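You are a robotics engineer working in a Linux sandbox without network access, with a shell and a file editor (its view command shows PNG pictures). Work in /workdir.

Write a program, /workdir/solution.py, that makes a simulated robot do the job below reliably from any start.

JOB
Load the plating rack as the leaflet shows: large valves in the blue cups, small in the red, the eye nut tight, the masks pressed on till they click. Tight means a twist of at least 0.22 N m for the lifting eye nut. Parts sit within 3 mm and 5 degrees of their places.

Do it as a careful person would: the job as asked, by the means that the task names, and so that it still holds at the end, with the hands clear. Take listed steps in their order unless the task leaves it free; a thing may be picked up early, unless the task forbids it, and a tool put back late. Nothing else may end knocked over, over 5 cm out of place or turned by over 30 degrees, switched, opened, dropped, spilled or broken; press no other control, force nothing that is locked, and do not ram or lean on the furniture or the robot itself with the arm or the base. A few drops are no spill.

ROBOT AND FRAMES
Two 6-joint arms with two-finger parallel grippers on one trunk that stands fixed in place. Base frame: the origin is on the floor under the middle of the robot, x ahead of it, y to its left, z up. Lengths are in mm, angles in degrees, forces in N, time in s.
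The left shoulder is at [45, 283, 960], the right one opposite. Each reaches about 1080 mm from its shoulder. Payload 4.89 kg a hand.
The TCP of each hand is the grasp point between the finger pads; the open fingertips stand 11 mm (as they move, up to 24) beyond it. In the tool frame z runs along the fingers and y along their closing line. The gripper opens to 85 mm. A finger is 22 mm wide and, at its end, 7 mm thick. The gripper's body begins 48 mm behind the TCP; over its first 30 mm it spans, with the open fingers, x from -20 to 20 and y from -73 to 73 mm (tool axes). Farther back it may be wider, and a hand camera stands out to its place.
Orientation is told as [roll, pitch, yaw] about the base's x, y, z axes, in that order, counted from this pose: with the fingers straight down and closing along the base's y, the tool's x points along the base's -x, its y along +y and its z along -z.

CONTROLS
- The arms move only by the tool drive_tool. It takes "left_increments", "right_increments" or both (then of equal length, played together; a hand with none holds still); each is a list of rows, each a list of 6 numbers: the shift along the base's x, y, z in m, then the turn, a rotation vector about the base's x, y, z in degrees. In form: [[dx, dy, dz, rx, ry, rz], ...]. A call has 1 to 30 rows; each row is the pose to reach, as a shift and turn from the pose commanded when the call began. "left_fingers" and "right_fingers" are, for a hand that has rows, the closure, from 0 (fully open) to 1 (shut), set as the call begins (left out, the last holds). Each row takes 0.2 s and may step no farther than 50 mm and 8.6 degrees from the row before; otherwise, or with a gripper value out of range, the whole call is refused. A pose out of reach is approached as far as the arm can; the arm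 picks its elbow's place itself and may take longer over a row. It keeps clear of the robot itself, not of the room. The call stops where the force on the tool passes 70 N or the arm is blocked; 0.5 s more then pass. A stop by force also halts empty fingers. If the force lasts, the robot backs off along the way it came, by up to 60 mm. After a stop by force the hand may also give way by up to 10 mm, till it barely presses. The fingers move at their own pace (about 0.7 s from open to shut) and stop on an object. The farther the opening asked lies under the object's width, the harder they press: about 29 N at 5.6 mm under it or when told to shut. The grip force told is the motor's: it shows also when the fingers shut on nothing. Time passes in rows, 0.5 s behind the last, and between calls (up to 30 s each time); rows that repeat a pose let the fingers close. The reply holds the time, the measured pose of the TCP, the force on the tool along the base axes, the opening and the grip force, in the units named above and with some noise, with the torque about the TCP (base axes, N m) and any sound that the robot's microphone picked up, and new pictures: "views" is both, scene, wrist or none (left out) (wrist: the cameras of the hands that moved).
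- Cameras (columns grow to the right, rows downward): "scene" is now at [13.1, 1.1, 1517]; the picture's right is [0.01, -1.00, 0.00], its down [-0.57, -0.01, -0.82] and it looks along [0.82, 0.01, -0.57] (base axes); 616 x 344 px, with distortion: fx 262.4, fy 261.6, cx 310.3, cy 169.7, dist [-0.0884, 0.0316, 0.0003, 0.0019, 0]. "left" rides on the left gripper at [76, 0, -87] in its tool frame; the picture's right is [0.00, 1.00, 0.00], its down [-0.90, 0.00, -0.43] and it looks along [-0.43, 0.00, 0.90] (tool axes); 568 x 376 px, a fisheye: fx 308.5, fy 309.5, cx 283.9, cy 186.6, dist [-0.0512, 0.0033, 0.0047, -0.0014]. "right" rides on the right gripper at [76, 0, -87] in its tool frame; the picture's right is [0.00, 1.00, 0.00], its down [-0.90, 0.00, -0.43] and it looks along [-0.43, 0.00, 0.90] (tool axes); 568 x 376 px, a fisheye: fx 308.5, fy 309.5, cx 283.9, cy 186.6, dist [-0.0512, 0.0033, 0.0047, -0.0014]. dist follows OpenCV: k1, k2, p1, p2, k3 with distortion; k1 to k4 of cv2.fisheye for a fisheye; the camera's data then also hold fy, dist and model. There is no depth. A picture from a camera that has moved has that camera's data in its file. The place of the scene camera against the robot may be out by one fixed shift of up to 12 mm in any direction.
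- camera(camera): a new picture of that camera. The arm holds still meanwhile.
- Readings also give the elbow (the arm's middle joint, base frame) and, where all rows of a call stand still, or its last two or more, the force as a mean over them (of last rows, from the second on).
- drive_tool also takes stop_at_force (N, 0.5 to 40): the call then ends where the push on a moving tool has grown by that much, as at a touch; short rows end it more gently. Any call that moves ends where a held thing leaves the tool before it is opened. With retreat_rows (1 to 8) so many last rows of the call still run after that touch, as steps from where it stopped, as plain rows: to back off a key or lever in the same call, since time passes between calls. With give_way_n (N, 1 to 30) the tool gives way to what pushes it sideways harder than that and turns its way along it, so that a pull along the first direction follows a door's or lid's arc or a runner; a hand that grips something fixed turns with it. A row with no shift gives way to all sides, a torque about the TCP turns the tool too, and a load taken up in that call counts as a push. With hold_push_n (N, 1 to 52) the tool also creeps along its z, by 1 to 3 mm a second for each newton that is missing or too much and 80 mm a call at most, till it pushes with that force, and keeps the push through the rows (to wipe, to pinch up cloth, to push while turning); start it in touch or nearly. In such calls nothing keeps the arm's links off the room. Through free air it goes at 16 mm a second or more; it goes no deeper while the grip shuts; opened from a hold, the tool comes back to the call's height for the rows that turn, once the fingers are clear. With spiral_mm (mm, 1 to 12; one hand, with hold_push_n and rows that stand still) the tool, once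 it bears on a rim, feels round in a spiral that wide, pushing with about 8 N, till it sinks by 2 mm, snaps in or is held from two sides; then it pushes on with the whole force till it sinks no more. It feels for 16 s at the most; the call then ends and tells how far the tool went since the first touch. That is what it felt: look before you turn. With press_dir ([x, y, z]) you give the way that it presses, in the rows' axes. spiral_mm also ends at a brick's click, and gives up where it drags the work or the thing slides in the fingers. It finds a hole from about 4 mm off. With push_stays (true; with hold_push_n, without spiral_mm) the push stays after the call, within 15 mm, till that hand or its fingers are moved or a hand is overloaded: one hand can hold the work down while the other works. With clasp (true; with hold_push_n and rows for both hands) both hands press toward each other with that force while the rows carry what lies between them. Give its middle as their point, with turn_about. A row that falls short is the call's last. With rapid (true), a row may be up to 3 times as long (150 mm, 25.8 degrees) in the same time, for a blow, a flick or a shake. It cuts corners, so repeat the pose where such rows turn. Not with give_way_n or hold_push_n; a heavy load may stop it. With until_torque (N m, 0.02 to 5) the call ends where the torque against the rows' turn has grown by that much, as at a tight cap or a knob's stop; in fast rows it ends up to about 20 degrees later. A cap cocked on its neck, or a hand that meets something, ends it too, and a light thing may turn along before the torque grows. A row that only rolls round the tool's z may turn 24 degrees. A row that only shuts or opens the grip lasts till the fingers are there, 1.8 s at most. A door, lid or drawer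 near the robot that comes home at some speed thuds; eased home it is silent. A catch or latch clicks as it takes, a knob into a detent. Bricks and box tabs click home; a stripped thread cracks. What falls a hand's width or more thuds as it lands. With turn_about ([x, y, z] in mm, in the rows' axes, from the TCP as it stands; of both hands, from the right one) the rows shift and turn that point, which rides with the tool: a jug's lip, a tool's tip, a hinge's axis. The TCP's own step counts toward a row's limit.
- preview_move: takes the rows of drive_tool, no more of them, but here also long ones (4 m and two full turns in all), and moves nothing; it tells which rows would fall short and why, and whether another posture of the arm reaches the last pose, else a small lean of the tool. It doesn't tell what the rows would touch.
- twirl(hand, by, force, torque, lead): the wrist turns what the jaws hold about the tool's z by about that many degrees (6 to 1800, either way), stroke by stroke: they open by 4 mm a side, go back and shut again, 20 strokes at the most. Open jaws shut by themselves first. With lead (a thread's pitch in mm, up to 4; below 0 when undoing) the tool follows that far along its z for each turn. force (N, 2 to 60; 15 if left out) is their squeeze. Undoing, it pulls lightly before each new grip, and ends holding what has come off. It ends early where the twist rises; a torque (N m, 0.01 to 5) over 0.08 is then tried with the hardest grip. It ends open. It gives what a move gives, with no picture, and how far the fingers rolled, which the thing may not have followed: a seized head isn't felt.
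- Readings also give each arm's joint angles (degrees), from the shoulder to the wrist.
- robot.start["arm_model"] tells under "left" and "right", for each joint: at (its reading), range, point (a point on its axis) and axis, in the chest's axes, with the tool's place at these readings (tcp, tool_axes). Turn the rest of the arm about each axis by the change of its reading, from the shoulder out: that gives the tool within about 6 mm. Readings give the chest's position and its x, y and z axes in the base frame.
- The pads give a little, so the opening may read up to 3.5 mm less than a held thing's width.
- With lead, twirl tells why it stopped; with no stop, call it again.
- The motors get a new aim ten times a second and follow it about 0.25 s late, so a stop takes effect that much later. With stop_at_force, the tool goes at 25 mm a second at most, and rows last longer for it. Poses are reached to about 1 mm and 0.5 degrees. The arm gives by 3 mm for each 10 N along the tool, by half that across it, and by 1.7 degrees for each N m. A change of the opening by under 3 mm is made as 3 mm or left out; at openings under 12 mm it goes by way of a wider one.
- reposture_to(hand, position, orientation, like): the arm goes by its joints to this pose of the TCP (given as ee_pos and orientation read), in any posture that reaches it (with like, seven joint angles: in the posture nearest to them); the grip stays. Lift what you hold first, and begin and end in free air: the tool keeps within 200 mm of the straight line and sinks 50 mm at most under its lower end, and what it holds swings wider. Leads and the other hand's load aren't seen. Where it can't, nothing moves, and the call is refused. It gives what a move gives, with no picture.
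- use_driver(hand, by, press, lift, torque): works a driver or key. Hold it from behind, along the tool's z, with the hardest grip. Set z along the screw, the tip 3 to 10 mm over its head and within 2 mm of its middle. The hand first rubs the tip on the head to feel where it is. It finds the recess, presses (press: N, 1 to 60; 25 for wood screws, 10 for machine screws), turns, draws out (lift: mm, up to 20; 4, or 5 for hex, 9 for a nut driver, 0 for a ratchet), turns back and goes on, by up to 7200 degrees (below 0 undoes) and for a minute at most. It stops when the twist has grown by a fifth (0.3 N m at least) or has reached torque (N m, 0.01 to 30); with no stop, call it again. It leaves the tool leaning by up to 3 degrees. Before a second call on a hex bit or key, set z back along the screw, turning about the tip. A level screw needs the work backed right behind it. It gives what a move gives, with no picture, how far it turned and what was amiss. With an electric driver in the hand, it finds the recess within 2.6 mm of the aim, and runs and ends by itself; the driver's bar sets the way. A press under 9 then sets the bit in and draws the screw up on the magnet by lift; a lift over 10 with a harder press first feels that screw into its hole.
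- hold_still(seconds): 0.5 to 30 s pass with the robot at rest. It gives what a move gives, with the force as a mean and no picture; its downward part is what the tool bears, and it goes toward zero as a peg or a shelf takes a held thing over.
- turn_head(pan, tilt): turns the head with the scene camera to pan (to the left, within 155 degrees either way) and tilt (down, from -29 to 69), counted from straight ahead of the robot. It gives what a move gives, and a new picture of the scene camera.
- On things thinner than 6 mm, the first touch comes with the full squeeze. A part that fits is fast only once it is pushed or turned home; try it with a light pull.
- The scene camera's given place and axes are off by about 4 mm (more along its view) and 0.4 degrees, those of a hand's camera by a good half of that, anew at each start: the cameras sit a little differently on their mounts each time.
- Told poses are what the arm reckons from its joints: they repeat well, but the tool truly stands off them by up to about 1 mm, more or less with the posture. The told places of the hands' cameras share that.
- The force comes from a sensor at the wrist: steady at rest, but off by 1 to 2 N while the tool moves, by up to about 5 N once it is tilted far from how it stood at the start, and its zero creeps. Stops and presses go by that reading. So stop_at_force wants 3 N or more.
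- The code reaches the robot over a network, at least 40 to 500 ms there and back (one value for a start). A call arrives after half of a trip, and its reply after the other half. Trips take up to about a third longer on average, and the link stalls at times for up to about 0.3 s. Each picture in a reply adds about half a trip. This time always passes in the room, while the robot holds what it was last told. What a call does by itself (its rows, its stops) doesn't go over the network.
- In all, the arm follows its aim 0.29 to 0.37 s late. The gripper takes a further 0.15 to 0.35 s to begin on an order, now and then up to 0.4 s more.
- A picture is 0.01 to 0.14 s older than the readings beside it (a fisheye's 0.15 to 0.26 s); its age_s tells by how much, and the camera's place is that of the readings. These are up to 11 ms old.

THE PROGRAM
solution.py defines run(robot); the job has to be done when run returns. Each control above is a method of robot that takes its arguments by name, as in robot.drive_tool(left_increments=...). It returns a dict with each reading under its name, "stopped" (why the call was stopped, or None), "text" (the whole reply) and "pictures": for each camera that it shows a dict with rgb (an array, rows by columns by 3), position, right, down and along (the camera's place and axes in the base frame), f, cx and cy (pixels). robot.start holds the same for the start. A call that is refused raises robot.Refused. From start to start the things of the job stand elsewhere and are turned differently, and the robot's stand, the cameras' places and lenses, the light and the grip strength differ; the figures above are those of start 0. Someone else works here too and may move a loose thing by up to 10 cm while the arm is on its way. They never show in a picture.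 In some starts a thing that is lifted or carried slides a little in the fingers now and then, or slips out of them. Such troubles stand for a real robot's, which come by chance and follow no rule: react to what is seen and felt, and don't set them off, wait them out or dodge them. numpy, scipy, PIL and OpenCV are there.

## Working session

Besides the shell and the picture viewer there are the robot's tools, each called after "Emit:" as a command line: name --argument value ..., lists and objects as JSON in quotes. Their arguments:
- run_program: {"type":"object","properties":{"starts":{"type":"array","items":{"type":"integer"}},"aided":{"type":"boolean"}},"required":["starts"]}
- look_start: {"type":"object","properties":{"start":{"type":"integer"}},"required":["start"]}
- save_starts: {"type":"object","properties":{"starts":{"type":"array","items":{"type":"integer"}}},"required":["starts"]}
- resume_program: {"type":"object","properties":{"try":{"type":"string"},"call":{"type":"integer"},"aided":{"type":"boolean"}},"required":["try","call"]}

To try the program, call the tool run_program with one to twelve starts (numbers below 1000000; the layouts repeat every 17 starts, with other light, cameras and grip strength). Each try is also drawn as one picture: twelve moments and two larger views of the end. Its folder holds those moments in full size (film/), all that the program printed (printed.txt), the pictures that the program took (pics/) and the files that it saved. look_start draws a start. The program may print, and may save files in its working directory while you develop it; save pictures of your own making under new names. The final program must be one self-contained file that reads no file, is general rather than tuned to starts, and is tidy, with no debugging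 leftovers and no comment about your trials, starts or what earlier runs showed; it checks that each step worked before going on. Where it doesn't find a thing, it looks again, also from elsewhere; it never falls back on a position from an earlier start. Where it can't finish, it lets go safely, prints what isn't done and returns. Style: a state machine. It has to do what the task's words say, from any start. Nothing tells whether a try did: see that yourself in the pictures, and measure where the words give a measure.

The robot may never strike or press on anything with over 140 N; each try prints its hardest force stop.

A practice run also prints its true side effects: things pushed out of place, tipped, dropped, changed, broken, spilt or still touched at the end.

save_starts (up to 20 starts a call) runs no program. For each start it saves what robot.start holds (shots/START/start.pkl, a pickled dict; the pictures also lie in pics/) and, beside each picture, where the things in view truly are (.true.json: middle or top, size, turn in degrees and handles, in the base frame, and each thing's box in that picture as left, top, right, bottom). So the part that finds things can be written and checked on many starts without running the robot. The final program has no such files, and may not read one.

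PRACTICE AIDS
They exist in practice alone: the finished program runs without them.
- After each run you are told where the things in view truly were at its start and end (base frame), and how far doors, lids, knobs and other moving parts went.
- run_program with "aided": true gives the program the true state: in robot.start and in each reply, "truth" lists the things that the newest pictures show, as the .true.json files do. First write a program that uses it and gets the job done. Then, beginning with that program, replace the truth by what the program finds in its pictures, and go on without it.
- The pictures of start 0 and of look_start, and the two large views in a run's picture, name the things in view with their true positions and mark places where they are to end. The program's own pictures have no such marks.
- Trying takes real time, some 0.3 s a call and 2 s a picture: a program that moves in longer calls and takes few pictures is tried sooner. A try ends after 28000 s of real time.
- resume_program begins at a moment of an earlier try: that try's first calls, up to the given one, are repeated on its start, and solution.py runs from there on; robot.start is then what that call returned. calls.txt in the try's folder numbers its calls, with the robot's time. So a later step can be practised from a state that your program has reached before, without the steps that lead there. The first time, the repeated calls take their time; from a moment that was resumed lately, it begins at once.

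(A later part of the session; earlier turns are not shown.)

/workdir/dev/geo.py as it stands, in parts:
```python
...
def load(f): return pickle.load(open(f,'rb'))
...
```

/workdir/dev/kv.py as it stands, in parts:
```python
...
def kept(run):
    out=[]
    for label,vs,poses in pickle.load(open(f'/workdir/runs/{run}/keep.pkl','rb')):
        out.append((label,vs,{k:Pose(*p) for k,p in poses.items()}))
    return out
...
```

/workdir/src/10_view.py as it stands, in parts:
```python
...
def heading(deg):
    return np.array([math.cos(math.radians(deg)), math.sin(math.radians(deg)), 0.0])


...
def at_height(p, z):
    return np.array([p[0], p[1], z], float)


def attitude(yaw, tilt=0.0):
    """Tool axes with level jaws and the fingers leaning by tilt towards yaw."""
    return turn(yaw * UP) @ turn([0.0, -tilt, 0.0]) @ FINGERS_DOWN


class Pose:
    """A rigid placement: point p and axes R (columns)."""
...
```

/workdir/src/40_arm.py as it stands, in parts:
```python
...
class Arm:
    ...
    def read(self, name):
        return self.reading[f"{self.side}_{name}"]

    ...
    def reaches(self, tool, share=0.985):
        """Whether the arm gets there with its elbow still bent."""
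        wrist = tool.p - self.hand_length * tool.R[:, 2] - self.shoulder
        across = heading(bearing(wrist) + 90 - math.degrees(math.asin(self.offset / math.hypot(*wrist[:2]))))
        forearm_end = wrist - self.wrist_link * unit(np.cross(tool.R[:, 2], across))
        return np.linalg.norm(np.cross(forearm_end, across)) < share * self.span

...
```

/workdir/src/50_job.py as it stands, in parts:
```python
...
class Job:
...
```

```bash
cd /workdir && cat dev/harness.py dev/x_drop2.py dev/t13.py; cat dev/lg.sh dev/kv.py dev/sv.py; ls dev runs
```

```text
# ======================= dev harness
import time as _time, pickle as _pickle, base64 as _b64, traceback as _tb
np.set_printoptions(precision=2, suppress=True, linewidth=200)
class Budget(BaseException): pass
_T = {'n': 0, 'keep': [], 'truth': None}
def dbg(*a):
    print(f"   [{_T['n']}]", *[(f"<{x.p} y{x.yaw:.1f} l{x.lean:.1f}>" if isinstance(x, Pose) else round(float(x), 2) if isinstance(x, (float, np.floating)) else x) for x in a], file=open('log.txt', 'a'))
def keep(label, views, **poses):
    _T['keep'].append((label, [(v.call, v.side, v.mount) for v in views], {k: (p.p, p.R) for k, p in poses.items()}))
    _pickle.dump(_T['keep'], open('keep.pkl', 'wb'))
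def tru(name, p):
    t = [t for t in _T['truth'] or [] if name in t['name']]
    if not t: return None
    t = min(t, key=lambda t: flat_distance(t['centre'], p))
    return f"TRUE {t['centre']} z{t['foot_top_z']} y{t['yaw']} t{t['tilt']}"
class Tap:
    def __init__(s, robot):
        s.r = robot; s.start = robot.start; s.Refused = robot.Refused; s.end = _time.time() + WALL
    def __getattr__(s, name):
        def call(**kw):
            _T['n'] += 1
            if _T['n'] > CALLS or _time.time() > s.end: raise Budget()
            r = getattr(s.r, name)(**kw)
            if r.get('truth'): _T['truth'] = r['truth']
            h = 'left' if 'left_increments' in kw or kw.get('hand') == 'left' else 'right'
            if name == 'camera':
                p = dict(r['pictures'][kw['camera']]); p['rgb'] = cv2.imencode('.png', p['rgb'])[1]
                _pickle.dump({'pic': p, 'truth': r.get('truth'), 'read': {'gap': r[kw['camera'] + '_finger_gap']} if kw['camera'] + '_finger_gap' in r else {}}, open(f"v{_T['n']:04d}.pkl", 'wb'))
            else:
                o = {k: v for k, v in kw.items() if 'incr' not in k}
                n = len(kw.get(h + '_increments', []))
                known = ('clock', 'left', 'right', 'chest', 'head', 'stopped', 'truth')
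                extra = [x for x in r['text'].split('\n') if not x.startswith(known)]
                print(_T['n'], h[0], f"t{r['clock']} n{n}", ' '.join(f"{k.replace(h+'_','')[:7]}={round(v,2) if isinstance(v,float) else v}" for k, v in o.items()), r[h + '_ee_pos'], r[h + '_orientation'], 'F', r[h + '_force'], 'Tz', r[h + '_ft_torque'][2], 'g', r[h + '_finger_gap'], r[h + '_grip_force'], (r['stopped'] or '')[:70], *[e[:200] for e in extra], file=open('log.txt', 'a'))
            return r
        return call
_look = Arm.look
def _look2(self):
    v = _look(self); v.call = _T['n']; v.side = self.side; v.mount = self.mount.copy(); return v
Arm.look = _look2
def _pack(x):
    if isinstance(x, Pose): return ('P', x.p, x.R)
    if isinstance(x, Kind): return ('K', x.name)
    if isinstance(x, Part): return ('T', _pack(x.kind), _pack(x.pose), x.score)
    if isinstance(x, Pinch): return ('N', x.hold, _pack(x.tool))
    if isinstance(x, Seat): return ('E', SEATS.index(x))
    if isinstance(x, State): return ('S', x.name)
    if isinstance(x, dict): return ('D', [(_pack(k), _pack(v)) for k, v in x.items()])
    if isinstance(x, (list, tuple, set)): return ('L', type(x).__name__, [_pack(v) for v in x])
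    return ('V', x)
def _unpack(x):
    if x[0] == 'P': return Pose(x[1], x[2])
    if x[0] == 'K': return [k for k in (FOOT, *PARTS) if k.name == x[1]][0]
    if x[0] == 'T': return Part(_unpack(x[1]), _unpack(x[2]), x[3])
    if x[0] == 'N': return Pinch(x[1], _unpack(x[2]))
    if x[0] == 'E': return SEATS[x[1]]
    if x[0] == 'S': return State.__members__.get(x[1], State.PICK)
    if x[0] == 'D': return {_unpack(k): _unpack(v) for k, v in x[1]}
    if x[0] == 'L': return {'list': list, 'tuple': tuple, 'set': set}[x[1]](_unpack(v) for v in x[2])
    return x[1]
def snapshot(job):
    d = {k: _pack(v) for k, v in vars(job).items() if k not in ('robot', 'arms', 'arm')}
    a = [(_pack(arm.aim), arm.mount, arm.bench, _pack(arm.kind), _pack(arm.held), arm.clicked, arm is job.arm, arm.width) for arm in job.arms]
    _pickle.dump((_T['n'], d, a), open(f"state_{_T['n']:04d}.pkl", 'wb'))
    dbg('STATE', job.state.name, len(job.seated), f"wall {_time.time()-_T['t0']:.0f}")
    if STOP_AT in (job.state.name, str(len(job.seated))): raise Budget()
def patch(job): pass
def run(robot):
    _T['t0'] = _time.time()
    try:
        if RESUME:
            n, d, a = _pickle.loads(_b64.b64decode(RESUME)); _T['n'] = n
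            robot.start.setdefault('arm_model', ARM_MODEL)
        job = Job(Tap(robot))
        if RESUME:
            for k, v in d.items(): setattr(job, k, _unpack(v))
            if isinstance(job.loose, dict): job.loose = [Part(k, p) for k, ps in job.loose.items() for p in ps if in_reach(p.p)]
            for arm, (aim, mount, bench, *more) in zip(job.arms, a):
                arm.aim = _unpack(aim); arm.mount = mount; arm.bench = bench
                if more:
                    arm.kind, arm.held, arm.clicked = _unpack(more[0]), _unpack(more[1]), more[2]
                    if more[3]: job.arm = arm
                    arm.width = more[4] if len(more) > 4 else arm.kind.grip_width if arm.kind else 0
        patch(job)
        job.run()
    except Budget: print('BUDGET/STOP')
    except Exception: print(_tb.format_exc()[-900:])
    print('calls', _T['n'], 'wall', round(_time.time() - _T['t0']))
def patch(job):
    """deliberate drops, each followed by the program's own recovery till the part stands again"""
    def drop(kind, rng):
        part = job.seek(kind); arm = job.arm
        if part.has_fallen: job.fallen = [part]; return
        job.grasp(arm, NUT_BY_RIM if kind is NUT and job.grasp_attitude(arm, kind, part.pose) is None else kind, part.pose)
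        level = arm.aim.p[2] - 16 - part.pose.p[2] + arm.bench + (166 if kind is MASK else 131)
        up = arm.drawn_in(Pose(at_height(arm.aim.p, level), arm.aim.R))
        way = unit(at_height(job.foot.p - up.p, 0)); w = arm.width
        arm.move(up, speed=BRISK)
        if flat_distance(up.p, job.foot.p) < 330 and up.p[0] < 740:
            far = arm.drawn_in(Pose([rng.uniform(820, 900), arm.outward * rng.uniform(160, 300), level], up.R)); arm.move(far, speed=BRISK); up = far
            way = unit(at_height(job.foot.p - up.p, 0))
        s = rng.uniform(-30, max(-29, flat_distance(up.p, job.foot.p) - SHORT))
        arm.move(arm.drawn_in(Pose(up.p + s * way, up.R)), speed=BRISK); arm.kind = None
        arm.move(Pose(up.p + (s + 70) * way, up.R), speed=BRISK, gap=w + 6)
        job.travel(arm, Pose([830, arm.outward * 260, arm.bench + 235], attitude(0, 15))); arm.look()
        dbg('DROP', kind.name, f'carry {s:.0f}', part.pose, [(t['name'][-10:], t['centre'], t['tilt']) for t in _T['truth'] if t['tilt'] > 3])
    def mend(kind):
        arm = job.arm
        job.survey(arm, STATIONS[0])
        for station in STATIONS:
            if not job.fallen: job.fallen = job.survey_fallen(arm, station, kind)
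            for _ in range(10):
                if not job.fallen: break
                try:
                    guess = job.fallen.pop(0); job.arm = job.arm_for(guess.middle)
                    part = job.look_at_fallen(job.arm, guess)
                    if part:
                        job.fallen = [part]; job.stand_up()
                        if not job.fallen:
                            job.arm.move(job.arm.aim.raised(60)); job.arm.look()
                            dbg('STOOD', job.loose[0].pose, tru(kind.name.split()[-1], job.loose[0].pose.p)); job.loose.append(job.loose.pop(0)); return
                except Trouble as t:
                    dbg('TROUBLE', t); job.free_hand(job.arm)
            if kind is not NUT and not [t for t in _T['truth'] if t['tilt'] > 30 and kind.name.split()[-1] in t['name']]: break
        dbg('NOT STOOD')
    def exp():
        rng = np.random.default_rng(int(job.foot.yaw * 100) % 1000 + SEED)
        for kind in DROPS:
            try: drop(kind, rng); mend(kind)
            except Trouble as t:
                dbg('TROUBLE', t); job.free_hand(job.arm)
        raise Budget()
    Job.pick = lambda self: exp()
SHORT=170; SEED=1
DROPS=(MASK, LARGE_VALVE, MASK, SMALL_VALVE, NUT, LARGE_VALVE, MASK, SLEEVE)
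import sys,time; A=sys.argv[1:]; sys.argv=sys.argv[:1]
exec(open('/workdir/dev/kv.py').read())
kind={'v':SMALL_VALVE,'V':LARGE_VALVE,'m':MASK,'s':SLEEVE,'n':NUT}[A[0]]
ims=[]
for a in A[1:]:
  run,ns=a.split(':')
  for n in map(int,ns.split(',')):
    label,vs,P=[k for k in kept(run) if n==k[1][0][0]][0]; views=views_of(run,vs)
    T={tuple(t['centre']):t for v in views for t in v.truth or [] if kind.name.split()[-1] in t['name']}
    t0=time.time(); F=find_fallen(kind,views,740); print(run,n,label,f'{time.time()-t0:.1f}s',[(c,t['tilt']) for c,t in T.items() if t['tilt']>10])
    S=find([kind],views,740) if kind not in VALVES else []
    for i,q in enumerate(F[:8]+S):
        mid=q.middle
        t=min(T.values(),key=lambda t:flat_distance(t['centre'],mid)) if T else None
        print('  ',q.kind.name,mid.round(0),f'b{bearing(q.pose.R[:,2]):.0f} l{q.pose.lean:.0f} {q.score:.2f}',(t['name'][-13:],t['tilt'],np.round(mid-t['centre'],1)) if T and flat_distance(t['centre'],mid)<15 else '??')
        if A[0] in 'ns' and i==0 and F: ims+=[draw(v,[(FALLEN[q.kind].outline,q.pose)],None,6,8) for v in views]
if ims: sheet(ims)
#!/bin/bash
# lg.sh run from to [all]
awk -v a=$2 -v b=$3 '{n=$1; gsub(/[\[\]]/,"",n); if (n+0>=a && n+0<=b) print}' /workdir/runs/$1/log.txt | { if [ -z "$4" ]; then grep -v "^[0-9]* [lr] t[0-9.]* n[0-9]* \( \|fingers=0.[0-9]* \)\[.* g [0-9.]* [0-9.]* $"; else cat; fi; } | sed 's/stopped in row \([0-9]*\) ([a-z]* hand): the force on the tool changed by as.*/TOUCH\1/; s/  */ /g; s/\[ /[/g; s/ \]/]/g' | cut -c1-${W:-210}
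exec(open('/workdir/dev/lib.py').read())
KINDS={k.name:k for k in (FOOT,SLEEVE,LARGE_VALVE,SMALL_VALVE,SPIDER,NUT,MASK)}
def kept(run):
    out=[]
    for label,vs,poses in pickle.load(open(f'/workdir/runs/{run}/keep.pkl','rb')):
        out.append((label,vs,{k:Pose(*p) for k,p in poses.items()}))
    return out
import re,functools
@functools.lru_cache(None)
def gaps(run):
    return [(int(m[1]),float(m[2])) for m in (re.match(r'(\d+) [lr] t.* g ([-\d.]+) ',l) for l in open(f'/workdir/runs/{run}/log.txt')) if m]
def gap_at(run,n):
    return ([85]+[g for k,g in gaps(run) if k<n])[-1]
def views_of(run,vs,off=0):
    o=[]
    for n,side,m in vs:
        v=lv(f'/workdir/runs/{run}/v{n:04d}.pkl',m,gap_at(run,n)); v.call=n; o.append(v)
    return o
def show(run,pick,sc=3,full=False,foot=True):
    ims=[]
    for label,vs,P in kept(run):
        if not pick(label,vs[-1][0]): continue
        for v in views_of(run,vs):
            items=[]
            k=KINDS.get(label.split(' ',1)[-1])
            if k and 'part' in P: items.append((k.outline,P['part']))
            if foot and 'foot' in P: items.append((foot_outline,P['foot']))
            im=draw(v,items,(0,0,568,376) if full or not items else None,sc)
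            cv2.putText(im,f'{v.call} {label}',(3,14),0,0.5,(0,255,255),1); ims.append(im)
    sheet(ims)
if __name__=='__main__' and len(sys.argv)>2:
    sel=sys.argv[2].split(',')
    show(sys.argv[1],lambda l,n:any(s==str(n) or (not s.isdigit() and s in l) for s in sel),float(sys.argv[3]) if len(sys.argv)>3 else 2,'full' in sys.argv,'nofoot' not in sys.argv)
import sys; A=sys.argv[1:]; sys.argv=sys.argv[:1]
exec(open('/workdir/dev/kv.py').read())
ims=[]
for a in A[1:]:
    run,ns=a.split(':')
    for n in ns.split(','):
        v=lv(f'/workdir/runs/{run}/v{int(n):04d}.pkl'); im=cv2.resize(v.rgb.astype(np.uint8)[::-1,::-1,::-1],None,fx=float(A[0]),fy=float(A[0]),interpolation=cv2.INTER_CUBIC)
        cv2.putText(im,f'{run} {n}',(3,14),0,0.5,(0,255,255),1); ims.append(im)
sheet(ims)
dev:
base.py
build.py
cal1.py
cal2.py
cal3.py
cal4.py
calib.py
crops.py
geo.py
harness.py
k.py
kv.py
lg.sh
lib.py
m1.py
m12.pk
show.py
src_old1
src_old2
src_old3
sv.py
t1.py
t10.py
t11.py
t12.py
t13.py
t14.py
t15.py
t16.py
t2.py
t3.py
t4.py
t5.py
t6.py
t7.py
t8.py
t9.py
x1.py
x_drop1.py
x_drop2.py

runs:
002_start1
003_start0
004_start0
005_start1
005_start12
005_start2
005_start3
005_start5
005_start8
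006_start12
007_start12
008_start12
008_start3
009_start12
009_start3
010_start12
011_start12
012_start12
013_start12
014_start3
014_start4
014_start6
014_start7
015_start10
015_start9
016_start11
016_start13
016_start14
016_start15
016_start16
016_start18
017_start14
017_start9
018_start14
018_start9
019_start3
019_start9
```

```bash
cd /workdir && for r in 019_start9 019_start3 018_start9 018_start14; do echo == $r; grep -E "DROP|STOOD|TROUBLE" runs/$r/log.txt | cut -c1-230; python - <<E
import sys; sys.argv=sys.argv[:1]
exec(open('/workdir/dev/kv.py').read())
print([(l[7:8],v[0][0]) for l,v,P in kept('$r') if 'fallen' in l])
E
done; cat dev/lib.py
```

```text
== 019_start9
   [65] DROP mask carry -11 <[ 834.13 -154.11  749.  ] y0.0 l0.0> [('tip mask', [731.0, -389.0, 747.0], 90)]
   [135] NOT STOOD
   [154] DROP large valve carry 33 <[901.82 293.64 744.7 ] y0.0 l0.0> [('aust valve', [884.0, 243.0, 766.0], 80), ('take valve', [919.0, 269.0, 767.0], 84), ('tip mask', [731.0, -389.0, 747.0], 90)]
   [279] STOOD <[625.  350.  740.7] y-0.2 l0.0> TRUE [626.0, 350.0, 792.0] z[740.0, 844.0] y-101.0 t0
   [295] DROP mask carry 22 <[ 838.91 -204.94  749.  ] y0.0 l0.0> [('aust valve', [859.0, 278.0, 753.0], 96), ('tip mask', [731.0, -389.0, 747.0], 90), ('tip mask', [748.0, -172.0, 747.0], 90)]
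[('s', 71), ('c', 78), ('s', 89), ('c', 96), ('c', 108), ('c', 120), ('s', 131), ('s', 160), ('c', 167), ('c', 197), ('c', 227), ('c', 254), ('s', 301), ('c', 308), ('s', 319), ('c', 326), ('c', 338), ('c', 365), ('c', 392), ('c', 419), ('c', 446), ('c', 473), ('c', 500), ('c', 527), ('c', 554), ('c', 581), ('c', 608), ('c', 635), ('c', 662), ('c', 689), ('c', 716), ('c', 743), ('c', 770)]
== 019_start3
   [64] DROP mask carry -27 <[ 824.87 -155.97  748.4 ] y0.0 l0.0> [('tip mask', [1037.0, -16.0, 747.0], 90)]
   [97] TROUBLE the fallen mask is out of reach
   [110] TROUBLE the fallen mask is out of reach
   [123] TROUBLE the fallen mask is out of reach
   [136] TROUBLE the fallen mask is out of reach
   [167] TROUBLE the fallen mask is out of reach
   [180] TROUBLE the fallen mask is out of reach
   [193] TROUBLE the fallen mask is out of reach
   [224] TROUBLE the fallen mask is out of reach
   [226] NOT STOOD
   [253] TROUBLE the fallen mask is out of reach
   [266] TROUBLE the fallen mask is out of reach
   [302] TROUBLE the arm fell short of its aim
   [305] TROUBLE the arm fell short of its aim
   [333] TROUBLE the fallen mask is out of reach
   [346] TROUBLE the fallen mask is out of reach
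   [359] TROUBLE the fallen mask is out of reach
   [372] TROUBLE the fallen mask is out of reach
   [385] TROUBLE the fallen mask is out of reach
   [398] TROUBLE the fallen mask is out of reach
   [429] TROUBLE the fallen mask is out of reach
   [478] TROUBLE the fallen mask is out of reach
   [491] TROUBLE the fallen mask is out of reach
   [504] TROUBLE the fallen mask is out of reach
   [517] TROUBLE the fallen mask is out of reach
   [530] TROUBLE the fallen mask is out of reach
   [579] TROUBLE the fallen mask is out of reach
   [592] TROUBLE the fallen mask is out of reach
   [605] TROUBLE the fallen mask is out of reach
   [618] TROUBLE the fallen mask is out of reach
   [631] TROUBLE the fallen mask is out of reach
   [644] TROUBLE the fallen mask is out of reach
   [675] TROUBLE the fallen mask is out of reach
   [688] TROUBLE the fallen mask is out of reach
   [701] TROUBLE the fallen mask is out of reach
   [732] TROUBLE the fallen mask is out of reach
   [745] TROUBLE the fallen mask is out of reach
   [747] NOT STOOD
   [774] TROUBLE the fallen mask is out of reach
[('s', 70), ('s', 76), ('s', 82), ('c', 89), ('c', 102), ('c', 115), ('c', 128), ('c', 141), ('c', 159), ('c', 172), ('c', 185), ('c', 198), ('c', 216), ('c', 229), ('c', 245), ('c', 258), ('c', 271), ('c', 289), ('c', 309), ('c', 325), ('c', 338), ('c', 351), ('c', 364), ('c', 377), ('c', 390), ('c', 403), ('c', 421), ('c', 434), ('c', 452), ('c', 470), ('c', 483), ('c', 496), ('c', 509), ('c', 522), ('c', 535), ('c', 553), ('c', 571), ('c', 584), ('c', 597), ('c', 610), ('c', 623), ('c', 636), ('c', 649), ('c', 667), ('c', 680), ('c', 693), ('c', 706), ('c', 724), ('c', 737), ('c', 750), ('c', 766), ('c', 779)]
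== 018_start9
   [64] DROP sleeve lift <[ 871.07 -338.65  741.  ] y0.0 l0.0> [('cer sleeve', [925.0, -293.0, 751.0], 90)]
   [78] DROP eye nut lift <[ 996.41 -346.6   741.  ] y158.1 l0.0> [('cer sleeve', [925.0, -293.0, 751.0], 90)]
   [91] DROP mask carry 96 <[ 838.94 -204.92  749.  ] y0.0 l0.0> [('cer sleeve', [925.0, -293.0, 751.0], 90)]
   [105] DROP mask lift <[ 835.01 -273.78  749.  ] y0.0 l0.0> [('cer sleeve', [925.0, -293.0, 751.0], 90), ('tip mask', [851.0, -290.0, 754.0], 90)]
   [118] DROP mask lift <[ 834.33 -153.97  749.  ] y0.0 l0.0> [('cer sleeve', [925.0, -293.0, 751.0], 90), ('tip mask', [851.0, -290.0, 754.0], 90)]
   [131] DROP mask lift <[ 840.91 -241.4   749.  ] y0.0 l0.0> [('cer sleeve', [984.0, -361.0, 751.0], 90), ('tip mask', [915.0, -229.0, 746.0], 90), ('tip mask', [851.0, -290.0, 754.0], 90)]
   [145] DROP spider carry 40 <[ 981.58 -191.25  741.  ] y29.5 l0.0> [('cer sleeve', [1007.0, -394.0, 751.0], 90), ('tip mask', [990.0, -309.0, 747.0], 90), ('tip mask', [851.0, -290.0, 754.0], 90)]
   [195] DROP large valve lift <[902.01 293.92 744.7 ] y0.0 l0.0> [('cer sleeve', [1007.0, -394.0, 751.0], 90), ('tip mask', [990.0, -309.0, 747.0], 90), ('tip mask', [851.0, -290.0, 754.0], 90)]
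   [208] DROP small valve carry 107 <[850.59 231.67 744.7 ] y0.0 l0.0> [('aust valve', [853.0, 189.0, 762.0], 106), ('cer sleeve', [1007.0, -394.0, 751.0], 90), ('tip mask', [990.0, -309.0, 747.0], 90), ('tip mask', [851.0, -290.0
   [221] DROP large valve lift <[858.7  178.18 744.7 ] y0.0 l0.0> [('aust valve', [846.0, 197.0, 761.0], 106), ('cer sleeve', [1007.0, -394.0, 751.0], 90), ('tip mask', [990.0, -309.0, 747.0], 90), ('tip mask', [851.0, -290.0, 754
   [234] DROP small valve carry 107 <[917.8  186.86 744.7 ] y0.0 l0.0> [('aust valve', [846.0, 197.0, 761.0], 106), ('aust valve', [848.0, 171.0, 761.0], 106), ('cer sleeve', [1007.0, -394.0, 751.0], 90), ('tip mask', [990.0, -309
   [271] DROP large valve lift <[910.37 240.5  744.7 ] y0.0 l0.0> [('aust valve', [846.0, 197.0, 761.0], 106), ('aust valve', [848.0, 171.0, 761.0], 106), ('cer sleeve', [1007.0, -394.0, 751.0], 90), ('tip mask', [990.0, -309.0, 7
   [284] DROP small valve carry 41 <[842.5  284.96 744.7 ] y0.0 l0.0> [('aust valve', [846.0, 197.0, 761.0], 106), ('aust valve', [888.0, 266.0, 753.0], 96), ('aust valve', [848.0, 171.0, 761.0], 106), ('cer sleeve', [1007.0, -394
   [297] DROP large valve carry 98 <[834.64 337.79 744.7 ] y0.0 l0.0> [('take valve', [714.0, 240.0, 751.0], 98), ('aust valve', [846.0, 197.0, 761.0], 106), ('aust valve', [888.0, 266.0, 753.0], 96), ('aust valve', [848.0, 171.0,
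   [310] DROP small valve carry 45 <[893.79 347.25 744.7 ] y0.0 l0.0> [('take valve', [714.0, 240.0, 751.0], 98), ('aust valve', [846.0, 197.0, 761.0], 106), ('aust valve', [888.0, 266.0, 753.0], 96), ('aust valve', [848.0, 171.0,
[('s', 147), ('s', 151), ('c', 156), ('c', 164), ('c', 172), ('s', 236), ('s', 240), ('c', 245), ('c', 253), ('s', 312), ('s', 316), ('c', 321), ('c', 329), ('c', 337), ('c', 345)]
== 018_start14
   [64] DROP sleeve carry 58 <[ 985.4  -304.23  739.9 ] y0.0 l0.0> [('cer sleeve', [1005.0, -303.0, 751.0], 90)]
   [78] DROP eye nut carry 20 <[1056.35 -330.4   739.9 ] y24.2 l0.0> []
   [91] DROP mask carry 52 <[ 847.07 -234.1   747.9 ] y0.0 l0.0> [('tip mask', [825.0, -420.0, 747.0], 90)]
   [105] DROP mask carry 83 <[ 866.61 -151.05  747.9 ] y0.0 l0.0> [('tip mask', [846.0, -470.0, 747.0], 90), ('tip mask', [784.0, -80.0, 747.0], 90)]
   [118] DROP mask carry 7 <[ 835.43 -274.57  747.9 ] y0.0 l0.0> [('tip mask', [846.0, -470.0, 747.0], 90), ('tip mask', [784.0, -80.0, 747.0], 90)]
   [131] DROP mask lift <[ 838.01 -144.6   747.9 ] y0.0 l0.0> [('tip mask', [764.0, -85.0, 747.0], 90), ('tip mask', [846.0, -470.0, 747.0], 90), ('tip mask', [784.0, -80.0, 747.0], 90)]
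   [145] DROP spider carry 10 <[ 977.1  -186.74  739.9 ] y28.2 l0.0> [('tem spider', [947.0, -162.0, 761.0], 4), ('tip mask', [764.0, -85.0, 747.0], 90), ('tip mask', [846.0, -470.0, 747.0], 90), ('tip mask', [806.0, -253.0, 747.0
   [203] DROP large valve lift <[775.92 177.36 744.6 ] y0.0 l0.0> [('tem spider', [947.0, -162.0, 761.0], 4), ('tip mask', [764.0, -85.0, 747.0], 90), ('tip mask', [846.0, -470.0, 747.0], 90), ('tip mask', [806.0, -253.0, 747.0], 
   [216] DROP small valve carry 93 <[788.95 229.58 744.6 ] y0.0 l0.0> [('aust valve', [728.0, 34.0, 762.0], 81), ('tem spider', [947.0, -162.0, 761.0], 4), ('tip mask', [764.0, -85.0, 747.0], 90), ('tip mask', [846.0, -470.0, 747.
   [229] DROP large valve carry 94 <[860.31 267.67 744.6 ] y0.0 l0.0> [('aust valve', [728.0, 34.0, 762.0], 81), ('take valve', [861.0, 119.0, 772.0], 79), ('tem spider', [947.0, -162.0, 761.0], 4), ('tip mask', [764.0, -85.0, 747
   [242] DROP small valve carry 41 <[836.63 164.63 740.6 ] y0.0 l0.0> [('aust valve', [728.0, 34.0, 762.0], 81), ('take valve', [822.0, 87.0, 760.0], 109), ('aust valve', [959.0, 180.0, 749.0], 96), ('tem spider', [947.0, -162.0, 
   [287] DROP large valve lift <[847.07 215.07 744.6 ] y0.0 l0.0> [('aust valve', [728.0, 34.0, 762.0], 81), ('take valve', [822.0, 87.0, 760.0], 109), ('aust valve', [908.0, 203.0, 748.0], 96), ('tem spider', [947.0, -162.0, 761.
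   [297] TROUBLE the part has slipped out of the fingers
   [311] DROP large valve lift <[815.11 334.41 744.6 ] y0.0 l0.0> [('aust valve', [728.0, 34.0, 762.0], 81), ('take valve', [822.0, 87.0, 760.0], 109), ('aust valve', [908.0, 203.0, 748.0], 96), ('tem spider', [947.0, -162.0, 761.
   [324] DROP small valve carry 34 <[873.21 320.03 744.6 ] y0.0 l0.0> [('aust valve', [728.0, 34.0, 762.0], 81), ('take valve', [822.0, 87.0, 760.0], 109), ('aust valve', [908.0, 203.0, 748.0], 96), ('tem spider', [947.0, -162.0, 
[('s', 147), ('s', 151), ('c', 156), ('c', 164), ('c', 172), ('c', 180), ('s', 244), ('s', 248), ('c', 253), ('c', 261), ('c', 269), ('s', 326), ('s', 330), ('c', 335), ('c', 343), ('c', 351)]
import glob,pickle,json,sys
def dbg(*a): print(*[f'<{x.p} y{x.yaw:.1f} l{x.lean:.1f}>' if type(x).__name__=='Pose' else x for x in a])
for _f in sorted(glob.glob('/workdir/src/[0-3]*.py')): exec(compile(open(_f).read(),_f,'exec'))
np.set_printoptions(precision=2,suppress=True,linewidth=200)
CAM_IN_TOOL=Pose([76,0,-87],np.array([[0,1,0],[-0.9035,0,-0.4286],[-0.4286,0,0.9035]]).T)
def lv(f,mount=np.zeros(6),gap=85):
    if f.endswith('.pkl'):
        d=pickle.load(open(f,'rb'))
        if d['pic']['rgb'].ndim<3: d['pic']['rgb']=cv2.imdecode(d['pic']['rgb'],1)
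        v=View(d['pic'],mount,None,d['read'].get('gap',gap)); v.truth=d.get('truth'); v.read=d['read']
    else:
        p=json.load(open(f[:-4]+'.json')); p['rgb']=cv2.imread(f)[:,:,::-1]; v=View(p,mount,None,gap)
    v.tool=v.told@CAM_IN_TOOL.inverse(); v.name=f
    if f.endswith('.pkl') and 'tool' in d['read']: v.tool=Pose(*d['read']['tool'])
    return v
def draw(v,items,crop=None,sc=4,pad=15):
    """items: list of (outline,pose)"""
    pts=[];ms=[]
    for o,p in items:
        m=Match(v,o,p,2); ms.append((m,v.project(p.place(m.points)),m.misfit(p)))
    allp=np.concatenate([m[1] for m in ms]) if ms else np.zeros((0,2))
    H,W=v.rgb.shape[:2]
    if crop is None and len(allp):
        x0,y0=np.maximum(allp.min(0)-pad,0).astype(int); x1,y1=np.minimum(allp.max(0)+pad,[W,H]).astype(int)
    else: x0,y0,x1,y1=crop or (0,0,W,H)
    im=cv2.resize(np.clip(v.rgb[y0:y1,x0:x1],0,255).astype(np.uint8),None,fx=sc,fy=sc,interpolation=cv2.INTER_CUBIC)[:,:,::-1].copy()
    for m,px,r in ms:
        for q,w,e in zip(px,m.weight,r):
            c=(0,255,0) if w>.5 and abs(e)<.7 else (255,0,255)
            cv2.circle(im,tuple(int(round(a*16)) for a in (q-[x0,y0]+.5)*sc-.5),16,c,-1,cv2.LINE_AA,4)
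    return im[::-1,::-1].copy()
def sheet(ims,out='/workdir/pics/a.png',width=1800):
    rows=[[]];w=0
    for i in ims:
        if w+i.shape[1]>width and rows[-1]: rows.append([]);w=0
        rows[-1].append(i);w+=i.shape[1]
    R=[]
    for r in rows:
        H=max(i.shape[0] for i in r); x=np.hstack([cv2.copyMakeBorder(i,0,H-i.shape[0],0,2,0) for i in r]); R.append(x)
    W=max(x.shape[1] for x in R)
    cv2.imwrite(out,np.vstack([cv2.copyMakeBorder(x,0,2,0,W-x.shape[1],0) for x in R]))
```

```bash
cd /workdir && python dev/t13.py m 019_start9:71,89,131,301,319 019_start3:70,76,82 2>&1 | cut -c1-150; python dev/sv.py 1 019_start9:71,73,75,89,91,93
```

```text
019_start9 71 fallen survey 3.3s [((731.0, -389.0, 747.0), 90)]
   mask [ 869. -151.  751.] b-153 l88 0.64 ('tip mask', 0, array([ 4.8,  3.6, -7.5]))
   mask [ 839. -205.  760.] b0 l0 0.90 ('tip mask', 0, array([-0.2,  1.1,  0.5]))
   mask [ 835. -274.  760.] b0 l0 0.89 ('tip mask', 0, array([-0.3,  1.2,  0.5]))
   mask [ 864. -154.  760.] b0 l0 0.84 ('tip mask', 0, array([-0. ,  1.2,  0.5]))
   mask [ 875. -194.  760.] b0 l0 0.84 ??
   mask [ 841. -241.  760.] b0 l0 0.83 ('tip mask', 0, array([-0. ,  1. ,  0.5]))
   mask [ 875. -234.  760.] b0 l0 0.81 ??
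   mask [ 875. -283.  760.] b0 l0 0.76 ??
019_start9 89 fallen survey 3.4s [((731.0, -389.0, 747.0), 90)]
   mask [ 865. -154.  758.] b-170 l89 0.67 ('tip mask', 0, array([ 1. ,  0.5, -1.1]))
   mask [ 842. -206.  756.] b-177 l89 0.65 ('tip mask', 0, array([ 3.4,  0.2, -3.3]))
   mask [ 876. -194.  759.] b-176 l88 0.63 ??
   mask [ 841. -206.  760.] b0 l0 0.82 ('tip mask', 0, array([1.6, 0.2, 0.5]))
   mask [ 866. -154.  760.] b0 l0 0.81 ('tip mask', 0, array([1.6, 0.5, 0.5]))
   mask [ 837. -275.  760.] b0 l0 0.81 ('tip mask', 0, array([1.6, 0.3, 0.5]))
   mask [ 843. -242.  760.] b0 l0 0.71 ('tip mask', 0, array([1.7, 0.2, 0.5]))
   mask [ 878. -194.  760.] b0 l0 0.66 ??
   mask [ 877. -235.  760.] b0 l0 0.58 ??
   mask [ 878. -285.  760.] b0 l0 0.57 ??
019_start9 131 fallen survey 3.2s [((731.0, -389.0, 747.0), 90)]
   mask [ 839. -205.  760.] b0 l0 0.90 ('tip mask', 0, array([-0.1,  1. ,  0.5]))
   mask [ 835. -274.  760.] b0 l0 0.88 ('tip mask', 0, array([-0.1,  1.2,  0.5]))
   mask [ 875. -194.  760.] b0 l0 0.84 ??
   mask [ 864. -154.  760.] b0 l0 0.83 ('tip mask', 0, array([0.1, 1. , 0.5]))
   mask [ 875. -234.  760.] b0 l0 0.82 ??
   mask [ 841. -241.  760.] b0 l0 0.80 ('tip mask', 0, array([0. , 1. , 0.5]))
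   mask [ 875. -283.  760.] b0 l0 0.78 ??
019_start9 301 fallen survey 2.7s [((731.0, -389.0, 747.0), 90), ((748.0, -172.0, 747.0), 90)]
   mask [ 869. -152.  752.] b-153 l88 0.64 ('tip mask', 0, array([ 4.7,  3.4, -6.9]))
   mask [ 835. -274.  760.] b0 l0 0.88 ('tip mask', 0, array([-0.2,  1.3,  0.5]))
   mask [ 841. -241.  760.] b0 l0 0.84 ('tip mask', 0, array([0.1, 0.9, 0.5]))
   mask [ 864. -154.  760.] b0 l0 0.84 ('tip mask', 0, array([0.3, 1.2, 0.5]))
   mask [ 875. -234.  760.] b0 l0 0.79 ??
   mask [ 875. -283.  760.] b0 l0 0.76 ??
   mask [ 875. -194.  760.] b0 l0 0.76 ??
019_start9 319 fallen survey 3.4s [((731.0, -389.0, 747.0), 90), ((748.0, -172.0, 747.0), 90)]
   mask [ 750. -171.  747.] b-1 l95 0.70 ('tip mask', 90, array([2.2, 0.6, 0.4]))
   mask [ 866. -155.  757.] b-172 l89 0.67 ('tip mask', 0, array([ 1.8,  0.4, -1.9]))
   mask [ 876. -194.  758.] b-176 l90 0.64 ('tip mask', 0, array([ 1. ,  0.6, -0.7]))
   mask [ 877. -235.  758.] b176 l87 0.60 ??
   mask [ 866. -154.  760.] b0 l0 0.81 ('tip mask', 0, array([1.6, 0.5, 0.5]))
   mask [ 836. -275.  760.] b0 l0 0.78 ('tip mask', 0, array([1.4, 0.3, 0.5]))
   mask [ 843. -242.  760.] b0 l0 0.74 ('tip mask', 0, array([1.6, 0.4, 0.5]))
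   mask [ 877. -194.  760.] b0 l0 0.68 ('tip mask', 0, array([2.2, 0.7, 0.5]))
   mask [ 877. -235.  760.] b0 l0 0.61 ??
019_start3 70 fallen survey 3.1s [((1056.0, -11.0, 747.0), 90)]
   mask [ 841. -215.  760.] b0 l0 0.90 ('tip mask', 0, array([-0.3, -0.8,  0.5]))
   mask [ 841. -186.  760.] b0 l0 0.84 ('tip mask', 0, array([-0.7, -0.6,  0.5]))
   mask [ 843. -273.  760.] b0 l0 0.74 ('tip mask', 0, array([-1.1, -0.4,  0.5]))
   mask [ 874. -196.  760.] b0 l0 0.73 ??
   mask [ 871. -227.  760.] b0 l0 0.72 ??
   mask [ 876. -285.  760.] b0 l0 0.66 ??
   mask [ 880. -143.  760.] b0 l0 0.61 ('tip mask', 0, array([-1. ,  0.1,  0.5]))
019_start3 76 fallen survey 3.9s [((1056.0, -11.0, 747.0), 90)]
   mask [ 842. -215.  760.] b0 l0 0.70 ('tip mask', 0, array([ 0.6, -1.2,  0.5]))
   mask [ 842. -186.  760.] b0 l0 0.68 ('tip mask', 0, array([ 0.3, -1. ,  0.5]))
   mask [ 881. -143.  760.] b0 l0 0.60 ('tip mask', 0, array([-0.3,  0.1,  0.5]))
019_start3 82 fallen survey 3.3s [((1056.0, -11.0, 747.0), 90)]
   mask [1056.  -12.  749.] b107 l90 0.64 ('tip mask', 90, array([ 0.2, -0.5,  1.5]))
   mask [ 841. -216.  760.] b0 l0 0.85 ('tip mask', 0, array([-0.2, -1.5,  0.5]))
   mask [ 841. -186.  760.] b0 l0 0.78 ('tip mask', 0, array([-0.8, -1.3,  0.5]))
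   mask [ 843. -274.  760.] b0 l0 0.76 ('tip mask', 0, array([-0.8, -0.7,  0.5]))
   mask [ 874. -196.  760.] b0 l0 0.74 ??
   mask [ 871. -228.  760.] b0 l0 0.72 ??
   mask [ 876. -285.  760.] b0 l0 0.72 ??
   mask [ 880. -144.  760.] b0 l0 0.58 ('tip mask', 0, array([-1.1, -0.7,  0.5]))
```

View /workdir/pics/a.png

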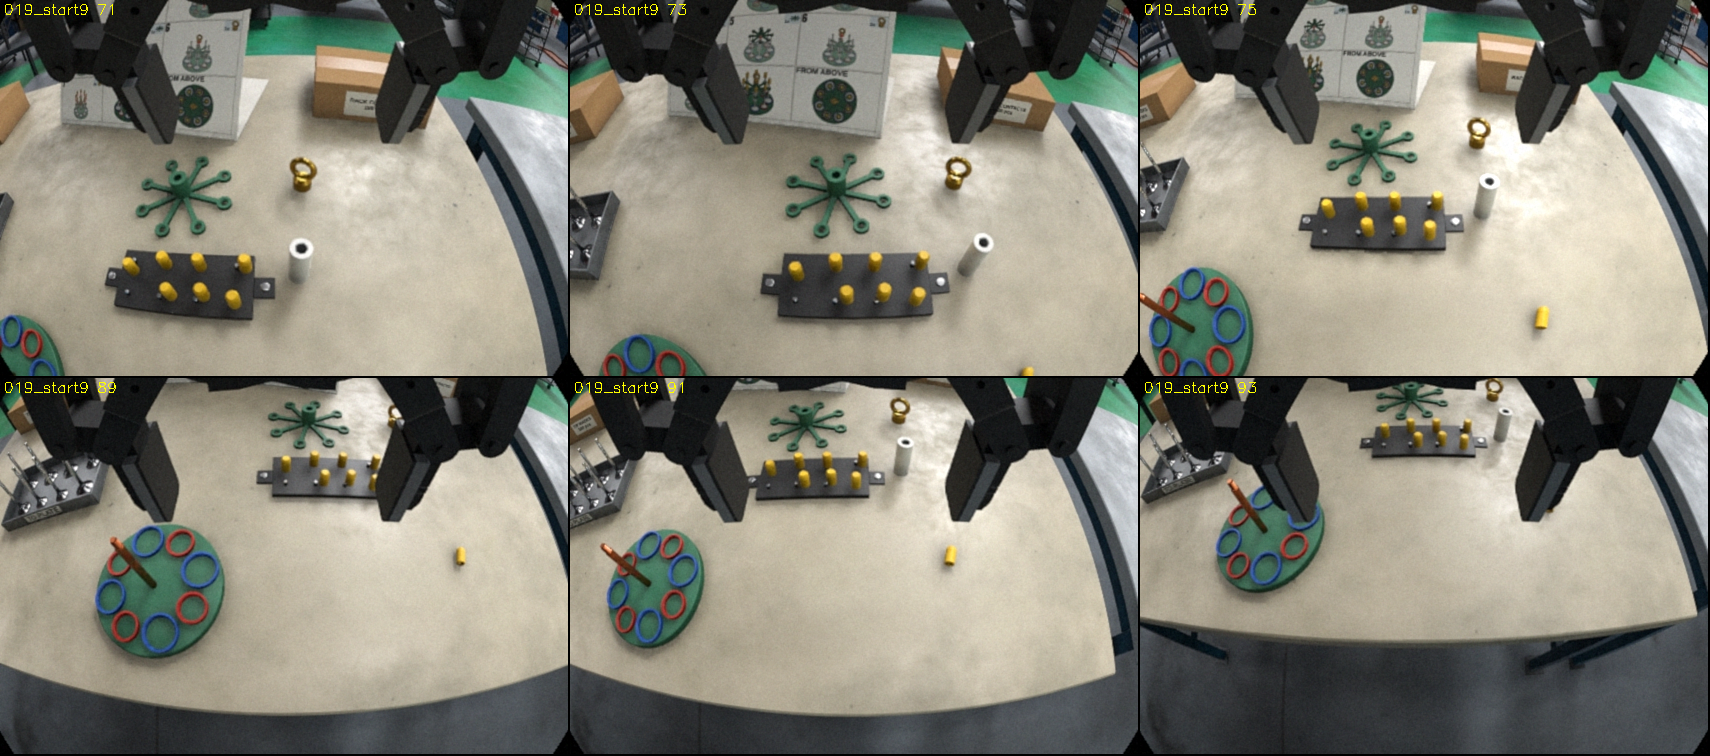

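```bash
cd /workdir && cat > dev/sim.py <<'E'
exec(open('/workdir/dev/kv.py').read())
for _f in sorted(glob.glob('/workdir/src/[4-9]*.py')): exec(compile(open(_f).read(),_f,'exec'))
class FakeRobot:
    start=pickle.load(open('/workdir/shots/3/start.pkl','rb'))
    Refused=Exception
def fake_job():
    j=Job(FakeRobot); j.calibrated=True; j.foot=Pose([690,0,740]); return j
E
cat > dev/t17.py <<'E'
import sys; sys.argv=sys.argv[:1]
exec(open('/workdir/dev/sim.py').read())
j=fake_job(); arm=j.arms[0]; print(arm.shoulder,arm.span,arm.offset,arm.wrist_link,arm.hand_length)
for tilt in (0,20,30,35,45,55,60):
    row=[]
    for rel in (0,30,60,90,120,135,150,165,-30,-60,-90,-135,-165):
        t=tilt if abs(rel)<=90 else -tilt
        R=attitude(20+rel,t)
        r=max([r for r in range(700,1250,5) if arm.reaches(Pose(at_height(arm.shoulder+r*heading(20),740+24),R),0.995)] or [0]); row.append(r)
    print(tilt,row)
E
python dev/t17.py; W=200 dev/lg.sh 019_start9 338 364 all | cut -c1-190; grep -n "fell short" -B3 runs/019_start3/log.txt | cut -c1-200 | head -12; python - <<'E'
import pickle
m=pickle.load(open('/workdir/shots/3/start.pkl','rb'))['arm_model']['right']; print(m['range'],m['at'])
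E
```

```text
[  60.  -420.   959.9] 817.0117628906829 133.99613701066457 99.9832846173252 242.09166458359746
0 [920, 920, 920, 920, 920, 920, 920, 920, 920, 920, 920, 920, 920]
20 [995, 985, 960, 915, 955, 975, 985, 995, 985, 955, 915, 975, 995]
30 [1025, 1015, 975, 910, 970, 995, 1010, 1025, 1010, 970, 910, 995, 1025]
35 [1040, 1025, 980, 905, 975, 1000, 1020, 1035, 1020, 975, 910, 1005, 1035]
45 [1055, 1040, 990, 900, 980, 1010, 1035, 1050, 1035, 980, 905, 1020, 1055]
55 [1065, 1045, 995, 885, 980, 1010, 1040, 1055, 1040, 980, 895, 1025, 1060]
60 [1065, 1045, 995, 880, 975, 1005, 1035, 1055, 1035, 975, 895, 1025, 1060]
339 r t647.9 n6 [774.2, -122.8, 940.4] [0.1, 0.1, 19.7] F [1.0, 0.1, -0.9] Tz 0.01 g 85.2 0.2 
340 r t649.3 n3 fingers=0.0 [773.3, -203.6, 941.5] [0.2, 0.1, 19.7] F [1.3, 1.3, -0.7] Tz 0.02 g 85.2 0.0 
341 r t651.3 n6 [773.3, -203.3, 836.9] [0.0, -0.2, 20.2] F [-0.1, -0.3, 0.0] Tz 0.05 g 85.2 0.1 
343 r t653.5 n6 [773.7, -203.3, 940.9] [0.0, -0.2, 20.2] F [0.8, -0.2, -0.4] Tz 0.0 g 85.2 0.1 
344 r t655.9 n3 fingers=0.0 [808.8, -163.5, 940.7] [-0.1, -0.1, 19.7] F [-0.4, 0.7, 0.4] Tz 0.01 g 85.2 0.1 
345 r t657.9 n6 [808.3, -163.5, 837.2] [-0.1, -0.1, 19.7] F [0.3, 0.2, 0.1] Tz 0.03 g 85.2 0.1 
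 [346] close fallen mask [747.66 -170.98 747.54] 178.86 91.43 0.73 TRUE [748.0, -172.0, 747.0] z[739.0, 754.0] y-91.0 t90
 [346] pinch (35, (16, 13), -1, 0, 0) (36, (16, 13), -1, 5, 0) (36, (16, 13), -1, 5, 0)
347 r t661.3 n6 [808.1, -163.4, 941.1] [-0.1, -0.1, 19.7] F [0.6, 0.6, -0.9] Tz 0.01 g 85.2 0.1 
348 r t663.6 n4 fingers=0.73 [743.4, -171.5, 940.9] [0.0, 0.0, -1.1] F [0.5, -0.5, 0.0] Tz 0.02 g 23.1 0.1 
349 r t667.8 n17 stop_at=7 [743.6, -171.3, 856.5] [0.0, 0.0, -1.1] F [0.3, 0.3, -0.4] Tz 0.04 g 23.1 0.1 
350 r t672.1 n17 stop_at=7 [743.0, -171.1, 782.0] [0.0, 0.0, -1.1] F [0.1, 0.0, -0.4] Tz 0.04 g 23.1 0.0 
351 r t674.7 n9 stop_at=5 [743.0, -171.0, 766.1] [0.0, 0.0, -1.1] F [0.5, 0.1, 0.1] Tz 0.01 g 23.1 0.0 
 [351] pinch over [-0.16 -0.11 0.05] [0.5 0.1 0.1]
352 r t676.1 n1 fingers=1.0 [743.0, -170.9, 766.2] [0.0, 0.0, -1.1] F [0.6, 0.2, -0.1] Tz 0.02 g 12.8 38.7 
353 r t678.3 n7 [742.9, -170.8, 795.7] [0.0, 0.0, -1.1] F [0.9, 0.8, -1.0] Tz 0.01 g 12.8 38.3 
 [353] aside <[675. -280. 747.5] y60.0 l90.0> <[682.84 -266.41 766.27] y60.0 l178.6> 100
354 r t679.9 n4 [742.9, -170.8, 815.8] [0.0, 0.0, -1.1] F [0.7, 0.7, -0.7] Tz 0.01 g 12.8 38.6 
355 r t681.4 n3 [743.2, -170.9, 841.2] [0.0, 0.3, -1.1] F [0.5, 0.7, -0.3] Tz 0.0 g 12.8 38.5 
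356 r t685.4 n16 [682.4, -266.1, 841.2] [0.1, 1.4, -120.0] F [1.0, 1.0, -1.0] Tz 0.0 g 12.8 38.8 
357 r t686.8 n3 [683.2, -265.9, 811.5] [0.1, 1.4, -120.0] F [0.9, 0.1, -0.4] Tz 0.03 g 12.8 38.4 
358 r t689.4 n9 stop_at=5 [682.9, -266.6, 776.7] [0.1, 1.4, -120.0] F [0.6, 0.2, -0.6] Tz 0.04 g 12.8 39.0 
359 r t691.3 n8 stop_at=5 [683.1, -266.8, 766.2] [0.1, 1.4, -120.0] F [0.3, 0.1, 0.7] Tz 0.04 g 12.8 38.6 TOUCH6
 [359] set down over [0.26 -0.39 -0.07] [0.3 0.1 0.7]
360 r t692.8 n1 fingers=0.66 [683.0, -266.8, 766.2] [0.1, 1.4, -120.0] F [0.1, 0.1, 0.1] Tz 0.05 g 28.7 0.1 
361 r t694.2 n3 [682.8, -266.6, 788.7] [0.1, 1.4, -120.0] F [0.3, -0.1, -0.8] Tz 0.01 g 28.7 0.1 
362 r t696.6 n8 [682.9, -266.8, 940.8] [0.1, 1.4, -120.0] F [0.5, 0.2, -0.9] Tz 0.02 g 28.7 0.1 
363 r t701.0 n18 fingers=0.0 [670.3, -243.9, 940.5] [-0.4, 0.4, 13.7] F [0.8, 0.2, -1.0] Tz 0.02 g 85.2 0.1 
364 r t703.0 n6 [670.8, -243.7, 837.1] [0.1, -0.1, 13.6] F [0.4, 0.4, 0.2] Tz 0.05 g 85.2 0.1 
308-300 r t524.7 n17 stop_at=7 [1044.7, -16.2, 858.0] [0.3, -55.1, 18.8] F [2.0, -5.5, 2.0] Tz 0.68 g 33.6 0.0  hardest press of base, trunk or arm so far: 37 N
309-301 r t528.9 n18 stop_at=7 [1044.5, -16.3, 780.2] [0.3, -55.1, 18.8] F [2.3, -5.1, 1.9] Tz 0.63 g 33.6 0.1  hardest press of base, trunk or arm so far: 37 N
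310-302 r t531.4 n9 stop_at=5 [1046.2, -15.7, 776.2] [0.2, -55.8, 18.9] F [2.2, -5.3, 2.0] Tz 0.68 g 33.6 0.0  the right forearm leant on something, up to 37 N hardest press of base, trunk or arm so f
311:   [302] TROUBLE the arm fell short of its aim
312-303 r t532.8 n1 fingers=0.49 [1046.3, -16.3, 775.6] [0.0, -55.6, 18.9] F [2.2, -5.1, 1.4] Tz 0.62 g 43.5 0.1  the right forearm leant on something, up to 38 N hardest press of base, trunk or arm s
313-304 r t535.2 n9  [1044.5, -16.2, 928.8] [0.1, -55.0, 18.9] F [2.1, -5.1, 1.5] Tz 0.61 g 43.5 0.1  the right forearm leant on something, up to 37 N hardest press of base, trunk or arm so far: 38 N
314-305 r t539.1 n16 fingers=0.0 [558.3, -400.2, 1027.8] [-0.1, 0.6, 0.0] F [-1.3, -0.2, 0.6] Tz -0.01 g 85.1 0.1  hardest press of base, trunk or arm so far: 38 N
315:   [305] TROUBLE the arm fell short of its aim
[[-170.0, 170.0], [-95.0, 112.0], [0.0, 0.0], [2.0, 164.0], [-66.0, 273.0], [-170.0, 170.0], [-175.0, 175.0]] [9.84, 0.06, 0.0, 92.4, 92.51, 89.94, 9.87]
```

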